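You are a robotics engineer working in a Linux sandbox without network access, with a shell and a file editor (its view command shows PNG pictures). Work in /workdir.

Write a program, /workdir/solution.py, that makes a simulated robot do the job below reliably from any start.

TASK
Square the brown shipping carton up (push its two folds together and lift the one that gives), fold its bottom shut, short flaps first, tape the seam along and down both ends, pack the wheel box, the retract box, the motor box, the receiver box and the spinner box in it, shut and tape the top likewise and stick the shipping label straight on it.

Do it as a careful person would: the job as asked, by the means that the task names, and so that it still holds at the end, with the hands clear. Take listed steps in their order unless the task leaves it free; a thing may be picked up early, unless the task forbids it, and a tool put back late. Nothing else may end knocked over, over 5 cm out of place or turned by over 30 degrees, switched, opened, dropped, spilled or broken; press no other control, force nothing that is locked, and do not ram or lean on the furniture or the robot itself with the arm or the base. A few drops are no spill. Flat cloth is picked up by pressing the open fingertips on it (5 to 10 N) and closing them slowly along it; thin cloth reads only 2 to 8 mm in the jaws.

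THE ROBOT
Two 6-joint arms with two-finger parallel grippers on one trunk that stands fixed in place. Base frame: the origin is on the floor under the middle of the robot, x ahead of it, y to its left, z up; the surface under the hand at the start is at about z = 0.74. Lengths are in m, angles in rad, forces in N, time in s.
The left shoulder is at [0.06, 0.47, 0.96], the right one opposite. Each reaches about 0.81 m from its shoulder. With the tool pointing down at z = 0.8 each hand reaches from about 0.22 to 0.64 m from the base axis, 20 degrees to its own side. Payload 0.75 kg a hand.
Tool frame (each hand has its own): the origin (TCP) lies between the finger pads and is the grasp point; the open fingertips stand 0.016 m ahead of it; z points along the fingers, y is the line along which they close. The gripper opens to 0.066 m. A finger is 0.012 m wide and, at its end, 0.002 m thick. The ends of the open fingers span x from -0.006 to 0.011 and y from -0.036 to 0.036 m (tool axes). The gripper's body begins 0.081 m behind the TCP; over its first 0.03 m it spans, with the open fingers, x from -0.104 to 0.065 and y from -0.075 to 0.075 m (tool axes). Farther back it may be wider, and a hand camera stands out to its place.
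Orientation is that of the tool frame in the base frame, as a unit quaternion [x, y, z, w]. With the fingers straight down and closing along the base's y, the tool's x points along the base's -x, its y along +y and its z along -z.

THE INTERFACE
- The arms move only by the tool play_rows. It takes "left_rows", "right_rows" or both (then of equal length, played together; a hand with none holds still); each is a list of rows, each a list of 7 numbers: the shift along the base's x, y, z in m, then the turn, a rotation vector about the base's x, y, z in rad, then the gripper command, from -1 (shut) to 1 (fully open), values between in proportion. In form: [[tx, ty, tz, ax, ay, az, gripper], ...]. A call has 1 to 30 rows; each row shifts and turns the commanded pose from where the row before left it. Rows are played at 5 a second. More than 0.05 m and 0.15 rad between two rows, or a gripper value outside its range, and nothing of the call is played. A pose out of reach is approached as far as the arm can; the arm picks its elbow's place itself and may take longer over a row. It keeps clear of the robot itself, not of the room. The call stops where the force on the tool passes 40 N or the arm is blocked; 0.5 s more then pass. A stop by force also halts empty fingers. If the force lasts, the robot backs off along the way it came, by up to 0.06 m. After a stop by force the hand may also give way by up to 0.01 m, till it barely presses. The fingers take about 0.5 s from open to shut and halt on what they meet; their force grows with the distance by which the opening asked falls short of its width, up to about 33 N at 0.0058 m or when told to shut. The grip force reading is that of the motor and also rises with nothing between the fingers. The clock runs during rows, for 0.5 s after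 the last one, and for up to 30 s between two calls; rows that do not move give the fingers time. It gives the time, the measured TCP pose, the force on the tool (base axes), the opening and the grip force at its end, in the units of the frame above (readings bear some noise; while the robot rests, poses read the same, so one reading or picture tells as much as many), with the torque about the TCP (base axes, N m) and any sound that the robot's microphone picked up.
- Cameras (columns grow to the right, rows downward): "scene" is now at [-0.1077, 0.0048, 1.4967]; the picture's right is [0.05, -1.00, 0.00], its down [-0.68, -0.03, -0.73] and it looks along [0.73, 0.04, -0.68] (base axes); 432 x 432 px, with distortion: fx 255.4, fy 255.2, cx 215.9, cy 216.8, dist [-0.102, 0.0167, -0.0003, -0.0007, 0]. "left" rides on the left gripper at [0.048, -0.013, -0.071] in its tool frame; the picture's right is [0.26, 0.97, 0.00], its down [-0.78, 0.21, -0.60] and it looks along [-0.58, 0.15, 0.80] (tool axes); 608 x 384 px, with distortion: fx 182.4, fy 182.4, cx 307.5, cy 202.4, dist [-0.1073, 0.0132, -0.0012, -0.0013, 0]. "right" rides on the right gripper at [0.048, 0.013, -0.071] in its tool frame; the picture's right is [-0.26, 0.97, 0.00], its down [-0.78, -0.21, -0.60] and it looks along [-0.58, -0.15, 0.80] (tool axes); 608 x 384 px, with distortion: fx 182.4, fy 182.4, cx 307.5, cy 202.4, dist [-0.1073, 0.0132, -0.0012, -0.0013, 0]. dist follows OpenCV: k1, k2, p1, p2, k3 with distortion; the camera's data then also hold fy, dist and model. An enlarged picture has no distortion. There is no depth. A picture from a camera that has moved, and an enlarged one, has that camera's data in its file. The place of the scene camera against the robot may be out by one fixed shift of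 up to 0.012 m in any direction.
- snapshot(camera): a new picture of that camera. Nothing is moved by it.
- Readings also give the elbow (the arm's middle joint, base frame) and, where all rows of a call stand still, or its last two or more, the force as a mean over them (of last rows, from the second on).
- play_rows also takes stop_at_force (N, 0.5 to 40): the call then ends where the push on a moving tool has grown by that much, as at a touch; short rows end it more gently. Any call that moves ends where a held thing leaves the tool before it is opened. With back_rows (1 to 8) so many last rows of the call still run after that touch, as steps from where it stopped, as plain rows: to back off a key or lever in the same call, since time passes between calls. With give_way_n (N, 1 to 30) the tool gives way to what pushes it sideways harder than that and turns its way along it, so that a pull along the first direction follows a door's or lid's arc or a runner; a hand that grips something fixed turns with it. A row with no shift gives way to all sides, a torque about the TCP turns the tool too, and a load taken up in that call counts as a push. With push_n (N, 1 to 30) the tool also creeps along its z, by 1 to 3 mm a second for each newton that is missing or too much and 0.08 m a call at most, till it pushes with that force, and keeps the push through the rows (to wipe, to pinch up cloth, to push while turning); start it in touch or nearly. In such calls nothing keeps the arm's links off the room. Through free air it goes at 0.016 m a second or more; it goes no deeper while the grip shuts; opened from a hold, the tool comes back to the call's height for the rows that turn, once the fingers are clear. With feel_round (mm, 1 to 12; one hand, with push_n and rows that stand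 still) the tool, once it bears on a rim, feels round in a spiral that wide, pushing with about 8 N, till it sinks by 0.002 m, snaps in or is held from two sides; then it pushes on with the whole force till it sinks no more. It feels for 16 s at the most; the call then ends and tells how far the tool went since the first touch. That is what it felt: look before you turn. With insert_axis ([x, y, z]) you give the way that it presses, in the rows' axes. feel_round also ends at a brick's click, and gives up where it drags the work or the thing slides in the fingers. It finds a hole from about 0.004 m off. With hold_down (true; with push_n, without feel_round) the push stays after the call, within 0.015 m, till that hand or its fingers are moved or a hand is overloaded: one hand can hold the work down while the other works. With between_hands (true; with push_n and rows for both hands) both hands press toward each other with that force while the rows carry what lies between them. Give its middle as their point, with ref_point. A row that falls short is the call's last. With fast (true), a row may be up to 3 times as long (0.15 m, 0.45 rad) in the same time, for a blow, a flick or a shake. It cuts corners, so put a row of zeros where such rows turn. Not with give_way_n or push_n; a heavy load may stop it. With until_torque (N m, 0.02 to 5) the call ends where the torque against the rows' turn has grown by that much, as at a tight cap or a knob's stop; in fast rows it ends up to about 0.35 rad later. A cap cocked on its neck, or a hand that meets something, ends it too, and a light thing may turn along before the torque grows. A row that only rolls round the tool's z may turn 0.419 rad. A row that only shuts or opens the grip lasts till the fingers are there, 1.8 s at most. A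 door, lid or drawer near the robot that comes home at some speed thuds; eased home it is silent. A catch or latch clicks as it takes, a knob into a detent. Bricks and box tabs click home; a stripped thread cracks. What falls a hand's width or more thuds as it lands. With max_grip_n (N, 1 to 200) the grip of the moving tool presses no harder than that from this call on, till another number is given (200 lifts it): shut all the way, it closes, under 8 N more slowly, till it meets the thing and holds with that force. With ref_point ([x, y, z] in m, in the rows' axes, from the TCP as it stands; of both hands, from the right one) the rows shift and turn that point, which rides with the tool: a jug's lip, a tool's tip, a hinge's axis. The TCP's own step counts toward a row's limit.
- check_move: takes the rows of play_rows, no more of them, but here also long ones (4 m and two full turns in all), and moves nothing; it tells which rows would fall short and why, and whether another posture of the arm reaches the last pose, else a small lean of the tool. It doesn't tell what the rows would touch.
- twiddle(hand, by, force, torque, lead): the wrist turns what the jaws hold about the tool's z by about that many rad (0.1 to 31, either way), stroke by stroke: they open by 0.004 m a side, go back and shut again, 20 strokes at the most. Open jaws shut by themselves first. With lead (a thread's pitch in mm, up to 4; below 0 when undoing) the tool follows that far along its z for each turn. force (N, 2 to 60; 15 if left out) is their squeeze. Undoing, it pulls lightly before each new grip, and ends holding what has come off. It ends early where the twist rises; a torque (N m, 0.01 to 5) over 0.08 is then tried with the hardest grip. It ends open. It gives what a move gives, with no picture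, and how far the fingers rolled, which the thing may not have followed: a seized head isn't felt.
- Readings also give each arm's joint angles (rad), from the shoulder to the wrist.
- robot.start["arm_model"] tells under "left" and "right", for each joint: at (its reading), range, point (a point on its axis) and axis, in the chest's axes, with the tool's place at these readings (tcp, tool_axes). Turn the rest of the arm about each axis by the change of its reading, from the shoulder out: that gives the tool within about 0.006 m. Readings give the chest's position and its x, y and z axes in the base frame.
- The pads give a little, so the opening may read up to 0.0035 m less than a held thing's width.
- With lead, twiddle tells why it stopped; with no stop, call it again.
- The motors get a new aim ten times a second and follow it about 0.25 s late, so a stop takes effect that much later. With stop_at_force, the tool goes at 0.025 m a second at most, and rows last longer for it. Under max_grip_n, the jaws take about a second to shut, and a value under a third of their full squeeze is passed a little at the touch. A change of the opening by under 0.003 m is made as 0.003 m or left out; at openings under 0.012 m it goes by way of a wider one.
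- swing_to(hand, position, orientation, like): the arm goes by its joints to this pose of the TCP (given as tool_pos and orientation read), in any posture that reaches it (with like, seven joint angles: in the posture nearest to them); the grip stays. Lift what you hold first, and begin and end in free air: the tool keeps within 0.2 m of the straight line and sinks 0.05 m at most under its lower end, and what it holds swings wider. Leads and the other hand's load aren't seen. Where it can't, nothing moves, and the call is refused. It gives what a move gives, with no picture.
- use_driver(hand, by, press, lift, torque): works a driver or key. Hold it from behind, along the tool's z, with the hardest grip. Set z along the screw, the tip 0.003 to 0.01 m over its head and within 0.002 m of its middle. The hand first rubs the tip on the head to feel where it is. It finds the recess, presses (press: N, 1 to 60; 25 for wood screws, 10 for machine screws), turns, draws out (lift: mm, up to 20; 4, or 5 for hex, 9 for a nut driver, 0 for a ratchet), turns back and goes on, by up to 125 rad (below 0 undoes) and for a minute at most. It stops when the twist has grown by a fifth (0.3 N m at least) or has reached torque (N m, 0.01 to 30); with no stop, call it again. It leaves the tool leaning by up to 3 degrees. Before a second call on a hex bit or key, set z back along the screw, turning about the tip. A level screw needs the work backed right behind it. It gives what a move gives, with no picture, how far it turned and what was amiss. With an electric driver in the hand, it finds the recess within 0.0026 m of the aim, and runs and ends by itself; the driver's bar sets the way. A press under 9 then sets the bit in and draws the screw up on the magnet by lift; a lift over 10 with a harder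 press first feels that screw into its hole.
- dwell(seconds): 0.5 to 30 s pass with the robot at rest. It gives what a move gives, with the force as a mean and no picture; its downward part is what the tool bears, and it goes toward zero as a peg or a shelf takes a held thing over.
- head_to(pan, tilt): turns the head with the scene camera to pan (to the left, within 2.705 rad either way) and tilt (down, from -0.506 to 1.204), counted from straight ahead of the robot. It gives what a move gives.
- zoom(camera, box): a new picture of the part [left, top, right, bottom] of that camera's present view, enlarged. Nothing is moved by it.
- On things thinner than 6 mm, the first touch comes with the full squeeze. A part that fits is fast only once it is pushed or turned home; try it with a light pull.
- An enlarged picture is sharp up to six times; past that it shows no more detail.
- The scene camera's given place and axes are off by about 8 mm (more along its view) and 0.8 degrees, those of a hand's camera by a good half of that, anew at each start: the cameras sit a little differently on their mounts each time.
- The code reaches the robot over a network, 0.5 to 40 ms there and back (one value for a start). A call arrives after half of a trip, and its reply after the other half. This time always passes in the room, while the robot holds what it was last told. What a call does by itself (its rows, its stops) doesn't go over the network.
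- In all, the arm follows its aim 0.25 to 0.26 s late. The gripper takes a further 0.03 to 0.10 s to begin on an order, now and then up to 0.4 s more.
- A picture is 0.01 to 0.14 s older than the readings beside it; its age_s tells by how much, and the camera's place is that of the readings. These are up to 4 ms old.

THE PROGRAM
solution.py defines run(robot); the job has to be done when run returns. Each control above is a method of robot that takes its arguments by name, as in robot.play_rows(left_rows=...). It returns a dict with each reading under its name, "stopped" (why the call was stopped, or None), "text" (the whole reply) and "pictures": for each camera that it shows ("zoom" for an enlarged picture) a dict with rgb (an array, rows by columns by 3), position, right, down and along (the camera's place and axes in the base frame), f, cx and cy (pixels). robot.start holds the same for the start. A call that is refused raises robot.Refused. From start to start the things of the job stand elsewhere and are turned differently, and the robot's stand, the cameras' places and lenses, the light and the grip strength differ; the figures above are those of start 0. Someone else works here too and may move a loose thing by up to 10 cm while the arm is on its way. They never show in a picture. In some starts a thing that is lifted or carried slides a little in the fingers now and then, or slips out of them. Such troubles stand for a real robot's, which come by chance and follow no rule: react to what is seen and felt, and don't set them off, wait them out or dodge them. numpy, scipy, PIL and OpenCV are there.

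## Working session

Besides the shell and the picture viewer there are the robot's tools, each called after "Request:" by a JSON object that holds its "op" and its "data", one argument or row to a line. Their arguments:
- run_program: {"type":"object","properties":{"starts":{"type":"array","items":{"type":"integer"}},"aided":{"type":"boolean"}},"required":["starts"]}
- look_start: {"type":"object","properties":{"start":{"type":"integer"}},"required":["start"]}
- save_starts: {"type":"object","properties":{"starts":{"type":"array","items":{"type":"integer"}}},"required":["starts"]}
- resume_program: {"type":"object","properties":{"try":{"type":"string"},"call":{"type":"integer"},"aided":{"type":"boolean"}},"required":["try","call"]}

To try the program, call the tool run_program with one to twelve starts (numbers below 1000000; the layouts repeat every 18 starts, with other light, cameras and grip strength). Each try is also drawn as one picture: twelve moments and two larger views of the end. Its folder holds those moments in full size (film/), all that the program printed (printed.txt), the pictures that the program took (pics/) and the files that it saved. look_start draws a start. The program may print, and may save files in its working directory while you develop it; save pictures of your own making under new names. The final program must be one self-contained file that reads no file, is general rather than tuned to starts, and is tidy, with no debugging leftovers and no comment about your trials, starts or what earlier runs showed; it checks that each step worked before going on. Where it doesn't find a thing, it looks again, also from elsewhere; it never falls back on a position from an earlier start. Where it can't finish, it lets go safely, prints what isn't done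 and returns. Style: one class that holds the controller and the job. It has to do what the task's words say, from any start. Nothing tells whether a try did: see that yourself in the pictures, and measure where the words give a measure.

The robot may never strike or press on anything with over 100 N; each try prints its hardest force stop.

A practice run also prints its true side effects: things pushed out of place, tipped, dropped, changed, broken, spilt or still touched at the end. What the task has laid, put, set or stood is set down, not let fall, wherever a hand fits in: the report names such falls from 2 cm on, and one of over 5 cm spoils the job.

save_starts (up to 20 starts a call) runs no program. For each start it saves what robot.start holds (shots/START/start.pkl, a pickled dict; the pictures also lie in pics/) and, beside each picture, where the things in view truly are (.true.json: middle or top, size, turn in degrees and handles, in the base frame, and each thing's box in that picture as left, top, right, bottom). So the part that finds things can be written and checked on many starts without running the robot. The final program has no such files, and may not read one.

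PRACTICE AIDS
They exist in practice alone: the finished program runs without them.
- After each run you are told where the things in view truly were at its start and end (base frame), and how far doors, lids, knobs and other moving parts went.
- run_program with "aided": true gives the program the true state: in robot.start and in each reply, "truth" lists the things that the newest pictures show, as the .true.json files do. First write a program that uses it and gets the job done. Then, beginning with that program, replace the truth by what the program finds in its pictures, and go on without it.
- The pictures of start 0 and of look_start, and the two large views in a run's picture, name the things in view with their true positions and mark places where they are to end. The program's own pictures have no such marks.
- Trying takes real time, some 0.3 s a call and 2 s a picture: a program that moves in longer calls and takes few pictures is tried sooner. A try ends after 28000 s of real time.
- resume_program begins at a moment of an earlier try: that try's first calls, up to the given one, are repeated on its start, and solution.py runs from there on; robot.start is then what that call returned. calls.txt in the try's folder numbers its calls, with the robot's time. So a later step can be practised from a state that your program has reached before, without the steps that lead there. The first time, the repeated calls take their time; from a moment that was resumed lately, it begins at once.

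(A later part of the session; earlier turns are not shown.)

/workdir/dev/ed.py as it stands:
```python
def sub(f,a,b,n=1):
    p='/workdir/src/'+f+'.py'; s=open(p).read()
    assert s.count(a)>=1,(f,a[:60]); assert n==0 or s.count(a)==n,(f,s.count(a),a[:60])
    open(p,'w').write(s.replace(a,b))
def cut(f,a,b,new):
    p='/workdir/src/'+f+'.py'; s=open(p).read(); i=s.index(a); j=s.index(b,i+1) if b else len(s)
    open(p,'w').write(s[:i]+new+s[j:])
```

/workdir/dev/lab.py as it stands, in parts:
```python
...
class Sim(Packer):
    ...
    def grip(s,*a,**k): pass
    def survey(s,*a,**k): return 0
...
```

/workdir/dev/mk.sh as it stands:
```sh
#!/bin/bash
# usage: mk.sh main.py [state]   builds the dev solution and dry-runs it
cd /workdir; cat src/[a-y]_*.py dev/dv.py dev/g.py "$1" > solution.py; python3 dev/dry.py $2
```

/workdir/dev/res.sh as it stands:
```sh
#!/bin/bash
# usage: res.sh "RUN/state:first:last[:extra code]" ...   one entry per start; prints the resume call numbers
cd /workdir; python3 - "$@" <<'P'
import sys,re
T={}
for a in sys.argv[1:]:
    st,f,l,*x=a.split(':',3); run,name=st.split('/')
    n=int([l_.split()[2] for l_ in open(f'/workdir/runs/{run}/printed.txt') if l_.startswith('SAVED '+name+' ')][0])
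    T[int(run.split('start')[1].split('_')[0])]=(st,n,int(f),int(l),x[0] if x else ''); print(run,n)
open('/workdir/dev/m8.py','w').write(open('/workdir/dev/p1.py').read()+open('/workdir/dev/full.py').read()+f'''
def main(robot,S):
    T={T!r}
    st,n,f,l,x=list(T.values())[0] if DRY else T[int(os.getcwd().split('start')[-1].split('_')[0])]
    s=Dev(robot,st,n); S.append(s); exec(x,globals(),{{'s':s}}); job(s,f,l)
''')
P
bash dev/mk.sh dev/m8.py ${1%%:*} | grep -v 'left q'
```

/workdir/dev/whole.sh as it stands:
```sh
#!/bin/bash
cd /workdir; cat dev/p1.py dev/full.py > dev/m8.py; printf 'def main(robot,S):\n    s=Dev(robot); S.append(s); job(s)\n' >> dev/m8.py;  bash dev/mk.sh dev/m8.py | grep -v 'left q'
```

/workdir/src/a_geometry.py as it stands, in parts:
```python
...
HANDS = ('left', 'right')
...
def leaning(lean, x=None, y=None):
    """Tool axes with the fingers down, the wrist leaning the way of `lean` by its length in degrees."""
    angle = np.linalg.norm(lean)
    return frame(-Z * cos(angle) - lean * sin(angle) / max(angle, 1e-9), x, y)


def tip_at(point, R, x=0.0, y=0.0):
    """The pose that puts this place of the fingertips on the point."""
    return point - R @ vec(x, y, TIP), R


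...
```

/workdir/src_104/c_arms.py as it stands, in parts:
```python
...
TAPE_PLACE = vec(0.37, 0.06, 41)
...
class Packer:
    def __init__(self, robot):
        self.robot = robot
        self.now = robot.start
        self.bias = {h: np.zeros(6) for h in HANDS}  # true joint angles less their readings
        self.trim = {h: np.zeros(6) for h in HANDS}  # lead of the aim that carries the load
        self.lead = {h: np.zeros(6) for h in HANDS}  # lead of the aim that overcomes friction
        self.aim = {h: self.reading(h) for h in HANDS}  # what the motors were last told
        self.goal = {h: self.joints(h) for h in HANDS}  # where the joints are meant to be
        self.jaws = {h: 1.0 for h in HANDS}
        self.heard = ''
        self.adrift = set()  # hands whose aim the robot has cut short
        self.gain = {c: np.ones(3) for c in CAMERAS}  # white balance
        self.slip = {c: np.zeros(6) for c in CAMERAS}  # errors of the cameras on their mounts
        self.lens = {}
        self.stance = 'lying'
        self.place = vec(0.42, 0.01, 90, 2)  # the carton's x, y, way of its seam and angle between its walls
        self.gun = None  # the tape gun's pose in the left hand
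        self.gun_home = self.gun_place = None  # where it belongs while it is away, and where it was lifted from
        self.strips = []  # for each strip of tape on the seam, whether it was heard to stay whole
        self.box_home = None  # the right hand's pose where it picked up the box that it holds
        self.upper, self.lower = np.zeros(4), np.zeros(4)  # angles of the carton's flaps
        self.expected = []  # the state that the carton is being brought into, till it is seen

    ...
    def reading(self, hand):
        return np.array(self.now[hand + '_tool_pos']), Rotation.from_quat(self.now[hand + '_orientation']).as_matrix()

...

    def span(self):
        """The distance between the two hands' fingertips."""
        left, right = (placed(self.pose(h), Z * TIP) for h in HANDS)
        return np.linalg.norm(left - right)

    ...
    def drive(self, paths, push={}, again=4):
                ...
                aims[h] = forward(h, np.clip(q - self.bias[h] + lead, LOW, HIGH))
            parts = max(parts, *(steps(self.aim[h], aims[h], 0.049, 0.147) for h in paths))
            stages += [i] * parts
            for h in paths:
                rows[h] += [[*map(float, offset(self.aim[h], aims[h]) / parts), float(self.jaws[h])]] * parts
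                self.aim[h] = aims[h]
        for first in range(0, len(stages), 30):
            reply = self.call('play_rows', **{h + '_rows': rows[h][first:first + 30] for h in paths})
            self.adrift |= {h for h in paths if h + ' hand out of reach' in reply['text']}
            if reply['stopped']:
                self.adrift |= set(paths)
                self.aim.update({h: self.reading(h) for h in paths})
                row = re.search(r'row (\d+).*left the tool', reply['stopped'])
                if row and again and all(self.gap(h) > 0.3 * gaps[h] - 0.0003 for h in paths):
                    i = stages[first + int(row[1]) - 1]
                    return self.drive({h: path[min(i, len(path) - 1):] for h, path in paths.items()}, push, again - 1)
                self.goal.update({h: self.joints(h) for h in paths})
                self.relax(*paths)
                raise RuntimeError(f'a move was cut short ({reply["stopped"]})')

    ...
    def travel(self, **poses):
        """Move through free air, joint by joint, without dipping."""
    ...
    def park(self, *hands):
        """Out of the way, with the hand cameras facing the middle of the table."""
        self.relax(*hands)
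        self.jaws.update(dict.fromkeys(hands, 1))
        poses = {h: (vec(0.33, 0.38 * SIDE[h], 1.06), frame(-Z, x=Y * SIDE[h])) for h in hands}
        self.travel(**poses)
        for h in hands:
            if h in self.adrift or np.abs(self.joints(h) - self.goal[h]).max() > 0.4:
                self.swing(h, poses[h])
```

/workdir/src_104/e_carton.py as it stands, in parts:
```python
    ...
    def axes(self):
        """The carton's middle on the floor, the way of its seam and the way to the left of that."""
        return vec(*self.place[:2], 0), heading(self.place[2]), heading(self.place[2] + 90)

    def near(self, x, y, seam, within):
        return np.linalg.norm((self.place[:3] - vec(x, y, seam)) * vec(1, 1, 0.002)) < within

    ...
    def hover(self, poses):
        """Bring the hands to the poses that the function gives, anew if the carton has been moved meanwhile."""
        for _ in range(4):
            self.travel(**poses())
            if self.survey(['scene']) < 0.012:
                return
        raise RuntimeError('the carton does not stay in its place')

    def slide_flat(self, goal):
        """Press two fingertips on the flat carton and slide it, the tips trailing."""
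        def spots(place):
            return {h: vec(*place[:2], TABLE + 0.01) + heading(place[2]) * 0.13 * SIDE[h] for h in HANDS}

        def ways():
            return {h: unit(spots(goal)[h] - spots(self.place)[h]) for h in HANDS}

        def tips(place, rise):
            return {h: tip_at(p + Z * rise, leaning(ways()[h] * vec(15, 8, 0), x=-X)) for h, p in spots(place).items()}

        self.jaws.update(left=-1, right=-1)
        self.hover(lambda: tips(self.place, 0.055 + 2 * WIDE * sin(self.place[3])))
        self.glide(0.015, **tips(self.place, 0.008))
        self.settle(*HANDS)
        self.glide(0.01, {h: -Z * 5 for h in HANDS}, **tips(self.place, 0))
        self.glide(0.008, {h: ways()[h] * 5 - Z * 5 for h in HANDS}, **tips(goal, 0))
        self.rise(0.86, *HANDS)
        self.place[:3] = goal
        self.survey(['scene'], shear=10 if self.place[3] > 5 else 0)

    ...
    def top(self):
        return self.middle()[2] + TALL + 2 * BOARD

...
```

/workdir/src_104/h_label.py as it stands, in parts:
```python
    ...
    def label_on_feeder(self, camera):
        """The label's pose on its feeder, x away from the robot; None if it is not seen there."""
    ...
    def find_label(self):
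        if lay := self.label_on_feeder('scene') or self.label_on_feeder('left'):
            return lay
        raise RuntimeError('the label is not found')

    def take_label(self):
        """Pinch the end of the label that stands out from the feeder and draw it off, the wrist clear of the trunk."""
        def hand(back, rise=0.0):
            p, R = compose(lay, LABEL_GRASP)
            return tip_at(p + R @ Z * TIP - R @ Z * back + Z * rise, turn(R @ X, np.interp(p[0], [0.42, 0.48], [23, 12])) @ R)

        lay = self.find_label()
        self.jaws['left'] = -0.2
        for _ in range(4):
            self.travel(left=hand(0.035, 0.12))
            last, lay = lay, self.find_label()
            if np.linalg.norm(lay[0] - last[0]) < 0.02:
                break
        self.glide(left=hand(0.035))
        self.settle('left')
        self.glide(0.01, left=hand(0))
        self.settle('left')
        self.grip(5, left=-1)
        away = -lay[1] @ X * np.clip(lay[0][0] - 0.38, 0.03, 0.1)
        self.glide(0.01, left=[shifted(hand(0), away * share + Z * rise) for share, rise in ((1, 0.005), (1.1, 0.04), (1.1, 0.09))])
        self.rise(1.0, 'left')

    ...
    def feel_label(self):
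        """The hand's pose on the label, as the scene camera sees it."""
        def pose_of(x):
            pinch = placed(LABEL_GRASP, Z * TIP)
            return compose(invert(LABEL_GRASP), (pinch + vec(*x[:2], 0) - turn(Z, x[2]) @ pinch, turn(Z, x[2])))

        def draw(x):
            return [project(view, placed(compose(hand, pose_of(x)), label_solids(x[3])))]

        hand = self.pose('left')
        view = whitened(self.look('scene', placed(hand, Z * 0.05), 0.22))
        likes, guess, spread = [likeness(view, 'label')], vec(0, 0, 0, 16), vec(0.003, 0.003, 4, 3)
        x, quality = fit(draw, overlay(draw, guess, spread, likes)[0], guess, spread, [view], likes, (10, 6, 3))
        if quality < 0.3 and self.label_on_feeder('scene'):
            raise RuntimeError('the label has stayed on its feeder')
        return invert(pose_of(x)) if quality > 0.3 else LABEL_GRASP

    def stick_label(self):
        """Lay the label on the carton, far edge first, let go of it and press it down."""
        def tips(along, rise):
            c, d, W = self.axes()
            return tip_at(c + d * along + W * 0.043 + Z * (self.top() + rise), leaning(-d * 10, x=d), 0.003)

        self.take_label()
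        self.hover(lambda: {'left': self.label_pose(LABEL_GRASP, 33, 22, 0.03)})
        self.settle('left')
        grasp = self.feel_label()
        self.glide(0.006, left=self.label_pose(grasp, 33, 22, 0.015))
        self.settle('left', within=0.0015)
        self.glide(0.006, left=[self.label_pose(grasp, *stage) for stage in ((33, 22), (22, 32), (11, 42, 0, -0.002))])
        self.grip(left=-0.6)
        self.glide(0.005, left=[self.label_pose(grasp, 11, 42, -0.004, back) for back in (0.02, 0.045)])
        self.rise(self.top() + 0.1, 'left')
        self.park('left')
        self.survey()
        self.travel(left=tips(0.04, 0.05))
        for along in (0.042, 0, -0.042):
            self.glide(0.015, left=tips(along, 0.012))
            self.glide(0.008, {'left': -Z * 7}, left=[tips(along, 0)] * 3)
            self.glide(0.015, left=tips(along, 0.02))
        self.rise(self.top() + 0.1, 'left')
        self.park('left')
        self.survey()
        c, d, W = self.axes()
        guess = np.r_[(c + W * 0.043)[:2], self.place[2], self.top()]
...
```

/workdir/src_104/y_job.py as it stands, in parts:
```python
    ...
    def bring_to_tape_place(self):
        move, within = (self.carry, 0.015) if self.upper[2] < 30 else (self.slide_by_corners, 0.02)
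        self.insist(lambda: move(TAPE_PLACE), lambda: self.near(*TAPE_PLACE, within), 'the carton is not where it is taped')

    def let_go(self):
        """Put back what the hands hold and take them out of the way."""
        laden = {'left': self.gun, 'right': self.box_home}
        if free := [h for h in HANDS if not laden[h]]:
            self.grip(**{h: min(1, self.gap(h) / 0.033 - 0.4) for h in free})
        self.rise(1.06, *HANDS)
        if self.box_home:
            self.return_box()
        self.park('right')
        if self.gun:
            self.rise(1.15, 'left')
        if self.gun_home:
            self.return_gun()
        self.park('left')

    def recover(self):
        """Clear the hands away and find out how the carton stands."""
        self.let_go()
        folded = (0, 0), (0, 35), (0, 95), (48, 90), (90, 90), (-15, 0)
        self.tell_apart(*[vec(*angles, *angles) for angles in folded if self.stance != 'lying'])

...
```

```bash
cd /workdir; python3 - <<'P'
exec(open('dev/ed.py').read())
sub('c_arms','''            self.adrift |= {h for h in paths if h + ' hand out of reach' in reply['text']}
            if reply['stopped']:
                self.adrift |= set(paths)
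                self.aim.update({h: self.reading(h) for h in paths})
                row = re.search(r'row (\\d+).*left the tool', reply['stopped'])
''','''            reason = reply['stopped']
            if 'hand out of reach' in reply['text']:
                self.adrift |= set(paths)
                if any(np.linalg.norm(self.reading(h)[0] - self.aim[h][0]) > 0.03 for h in paths):
                    reason = reason or 'out of reach'
            if reason:
                self.adrift |= set(paths)
                self.aim.update({h: self.reading(h) for h in paths})
                row = re.search(r'row (\\d+).*left the tool', reason)
''')
sub('c_arms','''({reply["stopped"]})''','''({reason})''')
sub('c_arms','''        self.jaws.update(dict.fromkeys(hands, 1))
''','''        self.jaws.update({h: 1 for h in hands if not self.laden(h)})
''')
sub('c_arms','''    def span(self):''','''    def laden(self, hand):
        return self.box_home if hand == 'right' else self.gun or self.label == 'held'

    def span(self):''')
sub('c_arms','''        self.upper, self.lower = np.zeros(4)''','''        self.label = 'on its feeder'
        self.upper, self.lower = np.zeros(4)''')
sub('y_job','''        laden = {'left': self.gun, 'right': self.box_home}
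        if free := [h for h in HANDS if not laden[h]]:''','''        if free := [h for h in HANDS if not self.laden(h)]:''')
sub('y_job','''                try:
                    self.let_go()
                except''','''                try:
                    self.label = None
                    self.let_go()
                except''')
sub('h_label','''        lay = self.find_label()
        self.jaws['left'] = -0.2
''','''        if not self.near(*TAPE_PLACE, 0.045):
            self.bring_to_tape_place()
        lay = self.find_label()
        self.jaws['left'] = -0.2
''')
sub('h_label','''        away = -lay[1] @ X * np.clip(lay[0][0] - 0.38, 0.03, 0.1)
''','''        self.label = 'held'
        away = -lay[1] @ X * np.clip(lay[0][0] - 0.415, 0.035, 0.1)
''')
sub('h_label','''        if quality < 0.3 and self.label_on_feeder('scene'):
''','''        if quality < 0.3 and self.label_on_feeder('scene'):
            self.label = 'on its feeder'
''')
cut('h_label','    def stick_label(self):','        self.hover(lambda','''    def lay_label(self):
        """Lay the label on the carton, far edge first, and let go of it."""
''')
sub('h_label','''        self.grip(left=-0.6)
''','''        self.grip(left=-0.6)
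        self.label = 'laid'
''')
sub('h_label','''        self.survey()
        self.travel(left=tips(0.04, 0.05))
''','''
    def press_label(self):
        def tips(along, rise):
            c, d, W = self.axes()
            return tip_at(c + d * along + W * 0.043 + Z * (self.top() + rise), leaning(-d * 10, x=d), 0.003)

        self.survey()
        self.travel(left=tips(0.04, 0.05))
''')
s=open('src/h_label.py').read()+'''
    def stick_label(self):
        if self.label == 'on its feeder':
            self.take_label()
        if self.label == 'held':
            self.lay_label()
        self.press_label()
'''
open('src/h_label.py','w').write(s)
P
sed -n 64,110p src/h_label.py; sed -n 250,410p src/e_carton.py
```

```text
        hand = self.pose('left')
        view = whitened(self.look('scene', placed(hand, Z * 0.05), 0.22))
        likes, guess, spread = [likeness(view, 'label')], vec(0, 0, 0, 16), vec(0.003, 0.003, 4, 3)
        x, quality = fit(draw, overlay(draw, guess, spread, likes)[0], guess, spread, [view], likes, (10, 6, 3))
        if quality < 0.3 and self.label_on_feeder('scene'):
            self.label = 'on its feeder'
            raise RuntimeError('the label has stayed on its feeder')
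        return invert(pose_of(x)) if quality > 0.3 else LABEL_GRASP

    def lay_label(self):
        """Lay the label on the carton, far edge first, and let go of it."""
        self.hover(lambda: {'left': self.label_pose(LABEL_GRASP, 33, 22, 0.03)})
        self.settle('left')
        grasp = self.feel_label()
        self.glide(0.006, left=self.label_pose(grasp, 33, 22, 0.015))
        self.settle('left', within=0.0015)
        self.glide(0.006, left=[self.label_pose(grasp, *stage) for stage in ((33, 22), (22, 32), (11, 42, 0, -0.002))])
        self.grip(left=-0.6)
        self.label = 'laid'
        self.glide(0.005, left=[self.label_pose(grasp, 11, 42, -0.004, back) for back in (0.02, 0.045)])
        self.rise(self.top() + 0.1, 'left')
        self.park('left')

    def press_label(self):
        def tips(along, rise):
            c, d, W = self.axes()
            return tip_at(c + d * along + W * 0.043 + Z * (self.top() + rise), leaning(-d * 10, x=d), 0.003)

        self.survey()
        self.travel(left=tips(0.04, 0.05))
        for along in (0.042, 0, -0.042):
            self.glide(0.015, left=tips(along, 0.012))
            self.glide(0.008, {'left': -Z * 7}, left=[tips(along, 0)] * 3)
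            self.glide(0.015, left=tips(along, 0.02))
        self.rise(self.top() + 0.1, 'left')
        self.park('left')
        self.survey()
        c, d, W = self.axes()
        guess = np.r_[(c + W * 0.043)[:2], self.place[2], self.top()]
        place, quality = self.fit_label(self.look('scene', self.middle(), 0.35), [guess], vec(0.01, 0.01, 6, 0.0001))
        if quality < 0.6 or abs(place[2] - self.place[2]) > 6:
            raise RuntimeError('the label does not lie flat and straight')

    def stick_label(self):
        if self.label == 'on its feeder':
            self.take_label()
        if self.label == 'held':
        self.park('left')
        self.survey(flaps=3)

    def long_flap_tips(self, angle, gap=0.004, radius=0.057):
        c, d, W = self.axes()
        return {'left': tip_at(self.on_flap(2, angle, radius, gap), leaning(W * (33 if self.stance == 'upright' else 38), x=-d), 0.003),
                'right': tip_at(self.on_flap(0, angle, radius, gap), leaning(-W * 30 - d * 18, y=d), 0.003)}

    def flare_long_flaps(self):
        """Bend the long flaps outward to make room for the hand."""
        def tips(angle, gap=-0.005, radius=0.068):
            return self.long_flap_tips(angle, gap, radius)

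        self.jaws.update(left=-1, right=-1)
        self.hover(lambda: tips(-25, -0.03, 0.13))
        self.glide(**tips(0, -0.022, 0.1))
        self.settle(*HANDS, within=0.003)
        self.glide(0.015, **in_step([tips(0, -0.018)] + [tips(-angle) for angle in range(0, 51, 10)]))
        self.glide(**in_step([tips(-25, -0.02), tips(-25, -0.03, 0.13)]))
        self.upper[::2] = -15
        self.park(*HANDS)
        self.survey(flaps=8)

    def fold_long_flaps(self, *hands):
        def tips(angle, *where):
            return {h: self.long_flap_tips(angle, *where)[h] for h in hands}

        start = min(self.upper[::2].min(), 0)
        self.glide(**tips(start, 0.014))
        self.settle(*hands)
        self.creep(0.005, **in_step([tips(angle) for angle in np.linspace(start, 20, 4)]))
        self.creep(0.01, **in_step([tips(angle) for angle in range(30, 81, 10)]))
        self.relax(*hands)
        self.glide(0.01, dict.fromkeys(hands, -Z * 9), **in_step([tips(90), tips(95), tips(95)]))

    def leave_long_flaps(self):
        self.relax(*HANDS)
        way_out = [self.long_flap_tips(angle, 0.015) for angle in range(90, 29, -10)] + [self.long_flap_tips(20, 0.04, 0.12)]
        self.glide(**in_step(way_out))
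        self.upper[:] = 48, 90, 48, 90
        self.park(*HANDS)
        self.survey(flaps=10)

    def crease_long_flaps(self):
        self.jaws.update(left=-1, right=-1)
        self.hover(lambda: self.long_flap_tips(0, 0.035, 0.115))
        self.fold_long_flaps(*HANDS)
        self.leave_long_flaps()

    def fold_top(self):
        """The boxes leave the far short flap no room to be bent in, so it is held down till a long flap lies on it."""
        def far(angle, gap=0.004, radius=0.06):
            c, d, W = self.axes()
            return tip_at(self.on_flap(1, angle, radius, gap) + W * 0.035, leaning(d * 20 + W * 8, x=-W), 0.003)

        def tips(angle, *where):
            return {'left': far(min(angle, 93), *where), 'right': self.short_flap_tips(angle, *where)['right']}

        if self.upper[::2].max() > 30:
            return self.crease_long_flaps()
        self.jaws.update(left=-1, right=-1)
        self.hover(lambda: tips(0, 0.025, 0.11))
        self.glide(0.02, **tips(0, 0.02))
        self.settle(*HANDS, within=0.003)
        self.glide(**in_step([tips(angle) for angle in range(0, 101, 10)]))
        self.glide(0.01, {'left': -Z * 8}, left=[far(93)] * 2)
        self.glide(0.008, right=[tips(angle)['right'] for angle in (110, 120, 130, 140)])
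        self.glide(0.008, {'right': -self.axes()[1] * 5}, right=[tips(angle)['right'] for angle in (150, 160, 170, 170)])
        if np.linalg.norm(self.miss('right')[:3]) > 0.05:
            raise RuntimeError('the near short flap does not fold in')
        self.glide(0.02, right=[tips(angle)['right'] for angle in (150, 125)])
        for hand, angle in (('right', self.upper[0]), ('left', self.upper[2])):
            outside = self.long_flap_tips(angle, 0.03, 0.115)[hand]
            self.rise(self.top() + 0.14, hand)
            self.travel(**{hand: shifted(outside, Z * 0.04)})
            self.glide(**{hand: outside})
            self.fold_long_flaps(hand)
        self.leave_long_flaps()

    def seam_hold(self, rise, lean=36, askew=52):
        c, d, W = self.axes()
        way = heading(self.place[2] - 180 + askew)
        return tip_at(c + d * 0.033 + Z * (self.top() + rise), leaning(way * lean, x=way), 0.011)

    def top(self):
        return self.middle()[2] + TALL + 2 * BOARD

    def hold_long_flaps(self):
        """Push the creased long flaps shut, one finger of the right hand on each, leaning so far that the tips slide."""
        self.jaws['right'] = 1
        for _ in range(3):
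            self.hover(lambda: {'right': self.seam_hold(0.08, 42, 10)})
            self.settle('right')
            self.glide(0.01, right=self.seam_hold(0.04, 42, 10))
            self.glide(0.01, {'right': -Z * 7}, right=self.seam_hold(0.02, 42, 10))
            self.glide(0.01, {'right': -Z * 14}, right=[self.seam_hold(0, 42, 10)] * 2 + [self.seam_hold(0)] * 2)
            if self.miss('right')[2] < 0.008:
                self.upper[:] = 90
                self.survey(['scene'], flaps=3)
                return
            self.rise(self.top() + 0.08, 'right')
            self.park('right')
            self.survey(flaps=10)
        raise RuntimeError('the long flaps do not shut')

    def corner_tips(self, place, z, roll, lean, gap=0.0):
        """Poses with two opposite corners of the carton each between the pads of a hand, rolled about that diagonal."""
        axes = turn(Z, place[2] + DIAGONAL) @ turn(X, roll) @ turn(Z, 45 - DIAGONAL)
        out, across, up = axes.T
        corner = axes @ turn(Z, -45) @ vec(LONG + BOARD, WIDE + BOARD, 0) + out * (gap - 0.017)
        return {h: tip_at(vec(*place[:2], z) + corner * side,
                          frame(-out * side * cos(lean) - up * sin(lean), y=across * side), 0.003) for h, side in SIDE.items()}

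    def slide_by_corners(self, goal):
        def tips(gap=0.0, rise=0.0):
            return self.corner_tips(self.place, self.top() - 0.03 + rise, 0, 52, gap)

        self.jaws.update(left=0.2, right=0.2)
        self.hover(lambda: tips(0.035, 0.11))
        self.glide(**tips(0.022))
        self.settle(*HANDS, within=0.004, tries=1)
        for place in (self.place[:3], goal):
            self.place[:3] = place
            self.glide(0.008, {h: -heading(place[2] + DIAGONAL) * 4 * SIDE[h] for h in HANDS}, **in_step([tips(), tips()]))
        self.glide(0.02, **in_step([tips(0.025), tips(0.035, 0.13)]))
        self.park(*HANDS)
        self.survey(flaps=5)

    def roll_over(self):
        """Hold the carton by two opposite corners and roll it about that diagonal."""
        def squeeze(place, *stages, force=13, shift=0.03):
            push = {h: -heading(place[2] + DIAGONAL) * force * SIDE[h] for h in HANDS}
            self.glide(shift, push, **in_step([tips(place, *stage) for stage in stages]))
            return self.span() > 0.24

        tips = self.corner_tips
        self.jaws.update(left=0.2, right=0.2)
        self.hover(lambda: {h: shifted(pose, Z * 0.11) for h, pose in tips(self.place, 0.86, 0, 45, 0.035).items()})
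        self.glide(**tips(self.place, 0.86, 0, 45, 0.022))
        squeeze(self.place, (0.86, 0, 45), force=2, shift=0.01)
        squeeze(self.place, (0.86, 0, 45), (0.86, 0, 45))
        self.grip(4, most=8, left=-1, right=-1)
        self.expected = [(self.stance, np.r_[TURN_PLACE, self.place[3]], self.upper, self.lower),
                         ('upright', np.r_[TURN_PLACE + Z * 2 * DIAGONAL, 180 - self.place[3]], self.lower, self.upper)]
        squeeze(self.place, (0.9, 0, 45), shift=0.015)
        for z, *turned in ([(0.97, 0, lean) for lean in (45, 30, 15)] + [(0.97, -roll, 0) for roll in range(0, 181, 30)]
                           + [(z, -180, lean) for z, lean in ((0.93, -12), (0.89, -25), (0.86, -38), (0.835, -38), (0.808, -38))]):
            if not squeeze(TURN_PLACE, (z, *turned), shift=0.03 if z > 0.81 else 0.006):
                break
        self.jaws.update(left=1, right=1)
        self.relax(*HANDS)
        way_out = (z + 0.007, 0), (z + 0.007, 0), (z + 0.03, 0.04), (1.0, 0.04)
        self.glide(**in_step([tips(TURN_PLACE, level, *turned, gap) for level, gap in way_out]))
        self.grip(1, left=1, right=1)
        self.park(*HANDS)
        self.tell_apart()

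    def turn_over(self):
        self.insist(self.roll_over, lambda: self.stance == 'upright', 'the carton is not turned over')
```

```bash
cd /workdir; sed -i "s/        self.label = 'on its feeder'\n        self.upper/X/" src/c_arms.py; python3 - <<'P'
exec(open('dev/ed.py').read())
sub('c_arms',"        self.label = 'on its feeder'\n","        self.label = 'on its feeder'  # later 'held', then 'laid'\n")
P
bash dev/res.sh "100_start55/25tape:17:18:s.n=673; s.gun=s.gun_home=None; s.place=vec(.35,.056,38,90); s.upper=np.ones(4)*90; s.goal={h:s.joints(h) for h in HANDS}; s.aim={h:s.reading(h) for h in HANDS}; s.relax(*HANDS); s.jaws=dict(left=1,right=1); [s.swing(h,(vec(0.33, 0.38 * SIDE[h], 1.06), frame(-Z, x=Y * SIDE[h]))) for h in HANDS]; s.survey(); s.tracing='-'"; sed -i 's/lay\[0\]\[0\] - 0.415, 0.035/lay[0][0] - 0.38, 0.035/' solution.py; grep -c '0.38, 0.035' solution.py
```

```text
100_start55 913
dry ok 956
1
```

Request:
{"op": "resume_program", "data": {
  "try": "105_start55",
  "call": 673,
  "aided": true
}}

```text
start 55: the program ran to its end; ended at 863 s after 61 calls; force stops 0; side effects: none; picture: runs/107_start55/film.png
truly, at the start (base frame, m): wheel box middle [0.37, -0.4, 0.755], turned -113.0 degrees; brown shipping carton inside top [0.287, 0.048, 0.828], turned -81.0 degrees; retract box middle [0.528, -0.247, 0.756], turned 24.0 degrees; motor box middle [0.321, -0.295, 0.76], turned 160.0 degrees; receiver box middle [0.419, -0.266, 0.752], turned 126.0 degrees; spinner box middle [0.481, -0.389, 0.761], turned -28.0 degrees; shipping label middle [0.458, 0.476, 0.815], turned -93.0 degrees; brown shipping carton left wall middle [0.325, 0.09, 0.749], turned to 2.0 degrees (shut 90.0, open 0.0); brown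 shipping carton left top flap middle [0.414, 0.103, 0.749], turned to 0.0 degrees (shut 90.0, open 0.0); brown shipping carton back wall middle [0.357, -0.113, 0.752], turned to 178.0 degrees (shut 90.0, open 0.0); brown shipping carton left bottom flap middle [0.237, 0.076, 0.749], turned to 0.0 degrees (shut 90.0, open 0.0); brown shipping carton front top flap middle [0.424, 0.069, 0.742], turned to 0.0 degrees (shut 90.0, open 0.0); brown shipping carton back bottom flap middle [0.264, -0.127, 0.752], turned to 0.0 degrees (shut 90.0, open 0.0); brown shipping carton back top flap middle [0.449, -0.099, 0.752], turned to 0.0 degrees (shut 90.0, open 0.0); brown shipping carton front bottom flap middle [0.238, 0.041, 0.742], turned to 0.0 degrees (shut 90.0, open 0.0); red tape gun middle [0.467, 0.309, 0.769], turned 3.0 degrees
truly, at the end (base frame, m): brown shipping carton middle [0.408, -0.015, 0.792], turned -141.0 degrees; shipping label middle [0.326, 0.085, 0.845], turned -51.0 degrees; red tape gun middle [0.463, 0.314, 0.769], turned 5.0 degrees; label feeder middle [0.484, 0.475, 0.777], turned -93.0 degrees; brown shipping carton back top flap middle [0.329, 0.089, 0.843], turned to 89.7 degrees (shut 90.0, open 0.0); brown shipping carton left top flap middle [0.414, 0.105, 0.839], turned to 89.7 degrees (shut 90.0, open 0.0); brown shipping carton back wall middle [0.301, 0.123, 0.792], turned to 88.2 degrees (shut 90.0, open 0.0); brown shipping carton left wall middle [0.449, 0.131, 0.792], turned to 91.8 degrees (shut 90.0, open 0.0); brown shipping carton front top flap middle [0.38, 0.018, 0.843], turned to 89.7 degrees (shut 90.0, open 0.0); brown shipping carton right top flap middle [0.295, 0.003, 0.839], turned to 90.7 degrees (shut 90.0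, open 0.0); brown shipping carton right wall middle [0.26, -0.024, 0.792], turned to 91.8 degrees (shut 90.0, open 0.0)
truly, parts that move: brown shipping carton left wall turns from 90 (shut) to 0 (open) degrees: 2 at the start, 2 to 91.8 on the way, 91.8 at the end; brown shipping carton left top flap turns from 90 (shut) to 0 (open) degrees: 0 at the start, 0 to 89.7 on the way, 89.7 at the end; brown shipping carton back wall turns from 90 (shut) to 0 (open) degrees: 178 at the start, 88.2 to 178 on the way, 88.2 at the end; brown shipping carton left bottom flap turns from 90 (shut) to 0 (open) degrees: 0 at the start, 0 to 0 on the way, 0 at the end; brown shipping carton front top flap turns from 90 (shut) to 0 (open) degrees: 0 at the start, 0 to 89.8 on the way, 89.7 at the end; brown shipping carton back bottom flap turns from 90 (shut) to 0 (open) degrees: 0 at the start, 0 to 0 on the way, 0 at the end; brown shipping carton back top flap turns from 90 (shut) to 0 (open) degrees: 0 at the start, 0 to 89.7 on the way, 89.7 at the end; brown shipping carton front bottom flap turns from 90 (shut) to 0 (open) degrees: 0 at the start, 0 to 0 on the way, 0 at the end
```

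```bash
cd /workdir; sed -n 8,60p runs/107_start55/printed.txt | cut -c1-150
```

```text
[689]  | l p 411,484,825 e 1,0,5 r -1,-0,1 g 2
  <690 play_rows> left hand OOR: row 9 (row 9: the arm would meet the robot's body; short by 0.003 m and 0.0 rad)
[690]  | l p 331,488,826 e 14,-1,-84 r 0,-1,-0 g 0
Trouble: a move was cut short (out of reach).
[691]  | r p 329,-381,1056 e -1,-1,-4 r -0,1,-0 g 66
[692]  | l p 327,486,1062 e -3,-2,2 r 0,-0,-0 g 0
[693]  | r p 329,-380,1056 e -1,0,-4 r -0,1,0 g 66
[694]  | l p 323,403,1057 e -7,23,-3 r -18,17,96 g 0
[695]  | l p 329,381,1057 e -1,1,-3 r 1,1,-0 g 0
   [702] f11 see3 q0.81 358,49,39,89 u 89,89,88,90: kbf=90 ktf=90 fbf=90 ftf=90 lbf=90 ltf=90 lw=92 rbf=90 rtf=91 true 357,55,792 yaw 44
[703]  | l p 293,66,929 e -2,2,-10 r 1,1,0 g 0
   [704] f12 see1 q0.96 358,50,39,89 u 89,89,88,90: kbf=90 ktf=90 fbf=90 ftf=90 lbf=90 ltf=90 lw=92 rbf=90 rtf=91 true 357,55,792 yaw 44
[705]  | l p 295,64,932 e -0,-0,-7 r 1,-0,-0 g 0
[706]  | l p 295,63,938 e -0,-1,-1 r 0,-0,-0 g 0
[708]  | l p 298,59,925 e 0,-0,1 r 0,-0,-0 g 0
[709]  | l p 291,52,879 e 0,-1,-1 r -0,-0,-0 g 0
[710]  | l p 292,53,878 e 1,-0,-1 r -0,-0,-0 g 13
[711]  | l p 256,24,875 e 2,-0,0 r 0,-0,0 g 13
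[712]  | l p 254,27,937 e -0,3,-12 r 2,0,-0 g 13
[713]  | l p 329,380,1056 e -1,0,-4 r 0,0,-0 g 66
   [716] f14 see3 q0.86 356,48,39,90 u 89,89,88,90: kbf=90 ktf=90 fbf=90 ftf=90 lbf=90 ltf=90 lw=92 rbf=90 rtf=91 true 355,54,792 yaw 44
[717]  | l p 352,105,904 e -3,2,-11 r 1,1,-0 g 66
[718]  | l p 355,107,866 e -2,2,-10 r 1,0,-0 g 66
[719]  | l p 355,105,863 e -2,1,-2 r 0,0,0 g 65
[720]  | l p 353,108,872 e -4,3,-13 r 1,1,-0 g 66
[721]  | l p 322,82,866 e -2,4,-11 r 1,1,-0 g 66
[722]  | l p 323,79,862 e -1,1,-2 r 0,-0,0 g 65
[723]  | l p 321,82,872 e -3,4,-12 r 1,1,-0 g 66
[724]  | l p 291,56,867 e -1,4,-10 r 2,1,0 g 66
[725]  | l p 290,54,863 e -2,3,-2 r 1,0,1 g 65
[726]  | l p 289,56,871 e -3,4,-14 r 1,1,-0 g 66
[727]  | l p 291,54,936 e -1,2,-13 r 1,1,0 g 66
[728]  | l p 328,380,1056 e -2,-0,-4 r 0,1,-0 g 66
   [731] f15 see3 q0.80 357,47,39,90 u 90,89,88,90: kbf=90 ktf=90 fbf=90 ftf=90 lbf=90 ltf=90 lw=92 rbf=90 rtf=91 true 355,54,792 yaw 44
[733] end label s,w,z -0,49,-4 yaw -0 tilt 0 ft [0.845, 0.846] age 0 e -2,-0,-4 F 5,-2,1
SAVED 26stick 734 t 863
ALL DONE
                                                                                                                                                      
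```

```bash
cd /workdir; bash dev/whole.sh | tail -3; cp -r src src_108; cat dev/pr.sh dev/sum.sh
```

```text
dry ok 568
#!/bin/bash
for n in "$@"; do for d in /workdir/runs/${n}_start*; do echo "== $(basename $d)"; grep -v '^ *$\|see1\|SAVED' $d/printed.txt | sed 's/; the commanded pose is now the measured one//; s/ play_rows>/>/; s/ age 0 g 66 hand.*//; s/ (the readings are from after the stop)//; s/: [klfr][a-z]*=.*\( in\| true\)/\1/' | awk '/heard: rip(, rip)*$/{printf "r";next}{print}' | cut -c1-${W:-130}; done; done
#!/bin/bash
# short summary of each start of a run
for d in /workdir/runs/$1_start*; do echo "== $(basename $d): $(grep SAVED $d/printed.txt | awk '{printf "%s ",$2}' | sed 's/[0-9][0-9]//g') [$(grep SAVED $d/printed.txt | tail -1 | cut -d' ' -f2-)]"; grep -v '^ *$' $d/printed.txt | grep 'leant\|GAVE\|stopped\|thud\|Error\|ALL DONE\|OOR\|Stopped\|Trouble\|label s\|snap, rip\|Refused' | sed 's/; the commanded pose is now the measured one//; s/ play_rows>/>/' | cut -c1-150 | tail -${N:-5}; done
```

Request:
{"op": "run_program", "data": {
  "starts": [60,61,62,63,64,65,66,67,68,69,70,71],
  "aided": true
}}

```text
start 60: the program ran to its end; ended at 1251 s after 1001 calls; force stops 1, the hardest at 42 N; side effects: none; picture: runs/108_start60/film.png
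truly, at the start (base frame, m): wheel box middle [0.589, -0.242, 0.755], turned -129.0 degrees; brown shipping carton inside top [0.369, 0.106, 0.828], turned -84.0 degrees; retract box middle [0.623, -0.387, 0.756], turned 65.0 degrees; motor box middle [0.459, -0.238, 0.76], turned -91.0 degrees; receiver box middle [0.512, -0.357, 0.752], turned 18.0 degrees; spinner box middle [0.34, -0.327, 0.761], turned 68.0 degrees; shipping label middle [0.43, 0.476, 0.815], turned -94.0 degrees; brown shipping carton left bottom flap middle [0.32, 0.137, 0.749], turned to 0.0 degrees (shut 90.0, open 0.0); brown shipping carton front bottom flap middle [0.32, 0.101, 0.742], turned to 0.0 degrees (shut 90.0, open 0.0); brown shipping carton left wall middle [0.41, 0.146, 0.749], turned to 2.0 degrees (shut 90.0, open 0.0); brown shipping carton left top flap middle [0.499, 0.155, 0.749], turned to 0.0 degrees (shut 90.0, open 0.0); brown shipping carton back bottom flap middle [0.338, -0.068, 0.752], turned to 0.0 degrees (shut 90.0, open 0.0); brown shipping carton front top flap middle [0.507, 0.121, 0.742], turned to 0.0 degrees (shut 90.0, open 0.0); brown shipping carton back wall middle [0.431, -0.058, 0.752], turned to 178.0 degrees (shut 90.0, open 0.0); red tape gun middle [0.433, 0.332, 0.769], turned 0.0 degrees; brown shipping carton back top flap middle [0.524, -0.048, 0.752], turned to 0.0 degrees (shut 90.0, open 0.0)
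truly, at the end (base frame, m): brown shipping carton middle [0.435, 0.019, 0.792], turned -136.0 degrees; wheel box middle [0.43, 0.134, 0.762], turned -135.0 degrees; retract box middle [0.431, 0.135, 0.793], turned 45.0 degrees; motor box middle [0.373, 0.077, 0.765], turned -136.0 degrees; receiver box middle [0.427, 0.138, 0.821], turned 46.0 degrees; spinner box middle [0.383, 0.086, 0.806], turned 45.0 degrees; shipping label middle [0.43, 0.476, 0.815], turned -94.0 degrees; brown shipping carton back top flap middle [0.318, 0.146, 0.886], turned to 1.9 degrees (shut 90.0, open 0.0); red tape gun middle [0.427, 0.335, 0.769], turned 9.0 degrees; label feeder middle [0.456, 0.475, 0.777], turned -94.0 degrees; brown shipping carton left top flap middle [0.431, 0.139, 0.842], turned to 86.1 degrees (shut 90.0, open 0.0); brown shipping carton back wall middle [0.317, 0.147, 0.792], turned to 88.4 degrees (shut 90.0, open 0.0); brown shipping carton left wall middle [0.463, 0.168, 0.792], turned to 91.6 degrees (shut 90.0, open 0.0); brown shipping carton front top flap middle [0.411, 0.043, 0.87], turned to 51.2 degrees (shut 90.0, open 0.0); brown shipping carton left bottom flap middle [0.431, 0.139, 0.745], turned to 89.7 degrees (shut 90.0, open 0.0); brown shipping carton right top flap middle [0.32, 0.027, 0.839], turned to 90.4 degrees (shut 90.0, open 0.0)
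truly, parts that move: brown shipping carton left bottom flap turns from 90 (shut) to 0 (open) degrees: 0 at the start, 0 to 171.6 on the way, 89.7 at the end; brown shipping carton front bottom flap turns from 90 (shut) to 0 (open) degrees: 0 at the start, -3.4 to 90.3 on the way, 90 at the end; brown shipping carton left wall turns from 90 (shut) to 0 (open) degrees: 2 at the start, 2 to 96.1 on the way, 91.6 at the end; brown shipping carton left top flap turns from 90 (shut) to 0 (open) degrees: 0 at the start, -0.5 to 93.4 on the way, 86.1 at the end; brown shipping carton back bottom flap turns from 90 (shut) to 0 (open) degrees: 0 at the start, -17.6 to 90.3 on the way, 90 at the end; brown shipping carton front top flap turns from 90 (shut) to 0 (open) degrees: 0 at the start, -37.2 to 90.3 on the way, 51.2 at the end; brown shipping carton back wall turns from 90 (shut) to 0 (open) degrees: 178 at the start, 83.9 to 178 on the way, 88.4 at the end; brown shipping carton back top flap turns from 90 (shut) to 0 (open) degrees: 0 at the start, -43.6 to 14.9 on the way, 1.9 at the end

start 61: the program ran to its end; ended at 336 s after 283 calls; force stops 1, the hardest at 40 N; side effects: tape gun is still touched; picture: runs/108_start61/film.png
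truly, at the start (base frame, m): wheel box middle [0.61, -0.226, 0.755], turned 37.0 degrees; brown shipping carton inside top [0.412, 0.118, 0.828], turned -99.0 degrees; retract box middle [0.491, -0.27, 0.756], turned -21.0 degrees; motor box middle [0.35, -0.372, 0.76], turned -75.0 degrees; receiver box middle [0.386, -0.247, 0.752], turned -58.0 degrees; spinner box middle [0.459, -0.361, 0.761], turned -88.0 degrees; shipping label middle [0.536, 0.469, 0.815], turned -88.0 degrees; brown shipping carton left bottom flap middle [0.372, 0.159, 0.749], turned to 0.0 degrees (shut 90.0, open 0.0); brown shipping carton front bottom flap middle [0.363, 0.125, 0.742], turned to 0.0 degrees (shut 90.0, open 0.0); brown shipping carton left wall middle [0.461, 0.146, 0.749], turned to 2.0 degrees (shut 90.0, open 0.0); brown shipping carton back bottom flap middle [0.337, -0.043, 0.752], turned to 0.0 degrees (shut 90.0, open 0.0); brown shipping carton back wall middle [0.43, -0.057, 0.752], turned to 178.0 degrees (shut 90.0, open 0.0); red tape gun middle [0.425, 0.32, 0.769], turned 0.0 degrees; brown shipping carton left top flap middle [0.55, 0.132, 0.749], turned to 0.0 degrees (shut 90.0, open 0.0); brown shipping carton front top flap middle [0.548, 0.097, 0.742], turned to 0.0 degrees (shut 90.0, open 0.0); brown shipping carton back top flap middle [0.523, -0.071, 0.752], turned to 0.0 degrees (shut 90.0, open 0.0)
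truly, at the end (base frame, m): brown shipping carton middle [0.305, 0.131, 0.876], turned -138.0 degrees; wheel box middle [0.61, -0.226, 0.755], turned 37.0 degrees; brown shipping carton inside top [0.363, 0.067, 0.921], turned -138.0 degrees; retract box middle [0.493, -0.271, 0.756], turned -22.0 degrees; motor box middle [0.35, -0.372, 0.76], turned -75.0 degrees; receiver box middle [0.386, -0.247, 0.752], turned -58.0 degrees; spinner box middle [0.459, -0.361, 0.761], turned -88.0 degrees; shipping label middle [0.536, 0.469, 0.815], turned -88.0 degrees; red tape gun middle [0.239, 0.282, 0.764], turned 112.0 degrees; brown shipping carton left bottom flap middle [0.425, 0.121, 0.922], turned to 91.1 degrees (shut 90.0, open 0.0); brown shipping carton front bottom flap middle [0.334, 0.099, 0.927], turned to 90.2 degrees (shut 90.0, open 0.0); brown shipping carton left wall middle [0.456, 0.151, 0.876], turned to 92.1 degrees (shut 90.0, open 0.0); brown shipping carton front top flap middle [0.306, 0.13, 0.783], turned to 1.5 degrees (shut 90.0, open 0.0); brown shipping carton back bottom flap middle [0.397, 0.039, 0.927], turned to 90.3 degrees (shut 90.0, open 0.0); label feeder middle [0.562, 0.47, 0.777], turned -88.0 degrees; brown shipping carton left top flap middle [0.456, 0.151, 0.787], turned to -1.0 degrees (shut 90.0, open 0.0)
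truly, parts that move: brown shipping carton left bottom flap turns from 90 (shut) to 0 (open) degrees: 0 at the start, 0 to 172 on the way, 91.1 at the end; brown shipping carton front bottom flap turns from 90 (shut) to 0 (open) degrees: 0 at the start, -3.5 to 90.3 on the way, 90.2 at the end; brown shipping carton left wall turns from 90 (shut) to 0 (open) degrees: 2 at the start, 2 to 109.7 on the way, 92.1 at the end; brown shipping carton back bottom flap turns from 90 (shut) to 0 (open) degrees: 0 at the start, -21 to 90.3 on the way, 90.3 at the end; brown shipping carton back wall turns from 90 (shut) to 0 (open) degrees: 178 at the start, 70.3 to 178 on the way, 87.9 at the end; brown shipping carton left top flap turns from 90 (shut) to 0 (open) degrees: 0 at the start, -1.2 to 0 on the way, -1 at the end; brown shipping carton front top flap turns from 90 (shut) to 0 (open) degrees: 0 at the start, 0 to 4.4 on the way, 1.5 at the end; brown shipping carton back top flap turns from 90 (shut) to 0 (open) degrees: 0 at the start, -3.1 to 2.4 on the way, -0.4 at the end

start 62: the program ran to its end; ended at 918 s after 827 calls; force stops 0; side effects: none; picture: runs/108_start62/film.png
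truly, at the start (base frame, m): wheel box middle [0.393, -0.329, 0.755], turned 15.0 degrees; brown shipping carton inside top [0.389, 0.078, 0.828], turned -99.0 degrees; retract box middle [0.613, -0.299, 0.756], turned 174.0 degrees; motor box middle [0.297, -0.268, 0.76], turned -97.0 degrees; receiver box middle [0.302, -0.389, 0.752], turned 87.0 degrees; spinner box middle [0.411, -0.425, 0.761], turned 113.0 degrees; shipping label middle [0.503, 0.481, 0.815], turned -91.0 degrees; brown shipping carton left bottom flap middle [0.35, 0.12, 0.749], turned to 0.0 degrees (shut 90.0, open 0.0); brown shipping carton front bottom flap middle [0.341, 0.086, 0.742], turned to 0.0 degrees (shut 90.0, open 0.0); brown shipping carton left wall middle [0.439, 0.106, 0.749], turned to 2.0 degrees (shut 90.0, open 0.0); brown shipping carton back wall middle [0.408, -0.096, 0.752], turned to 178.0 degrees (shut 90.0, open 0.0); brown shipping carton back bottom flap middle [0.315, -0.082, 0.752], turned to 0.0 degrees (shut 90.0, open 0.0); brown shipping carton back top flap middle [0.501, -0.11, 0.752], turned to 0.0 degrees (shut 90.0, open 0.0); brown shipping carton left top flap middle [0.528, 0.093, 0.749], turned to 0.0 degrees (shut 90.0, open 0.0); brown shipping carton front top flap middle [0.526, 0.058, 0.742], turned to 0.0 degrees (shut 90.0, open 0.0); red tape gun middle [0.424, 0.325, 0.769], turned 0.0 degrees
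truly, at the end (base frame, m): brown shipping carton middle [0.42, -0.009, 0.792], turned -141.0 degrees; shipping label middle [0.333, 0.093, 0.845], turned -51.0 degrees; red tape gun middle [0.416, 0.337, 0.769], turned 6.0 degrees; brown shipping carton back top flap middle [0.342, 0.096, 0.843], turned to 90.0 degrees (shut 90.0, open 0.0); brown shipping carton left top flap middle [0.427, 0.111, 0.839], turned to 90.0 degrees (shut 90.0, open 0.0); label feeder middle [0.529, 0.481, 0.777], turned -91.0 degrees; brown shipping carton back wall middle [0.314, 0.129, 0.792], turned to 88.1 degrees (shut 90.0, open 0.0); brown shipping carton left wall middle [0.461, 0.138, 0.792], turned to 91.9 degrees (shut 90.0, open 0.0); brown shipping carton front top flap middle [0.393, 0.025, 0.843], turned to 90.2 degrees (shut 90.0, open 0.0); brown shipping carton left bottom flap middle [0.427, 0.111, 0.745], turned to 89.7 degrees (shut 90.0, open 0.0); brown shipping carton right top flap middle [0.307, 0.009, 0.838], turned to 91.4 degrees (shut 90.0, open 0.0)
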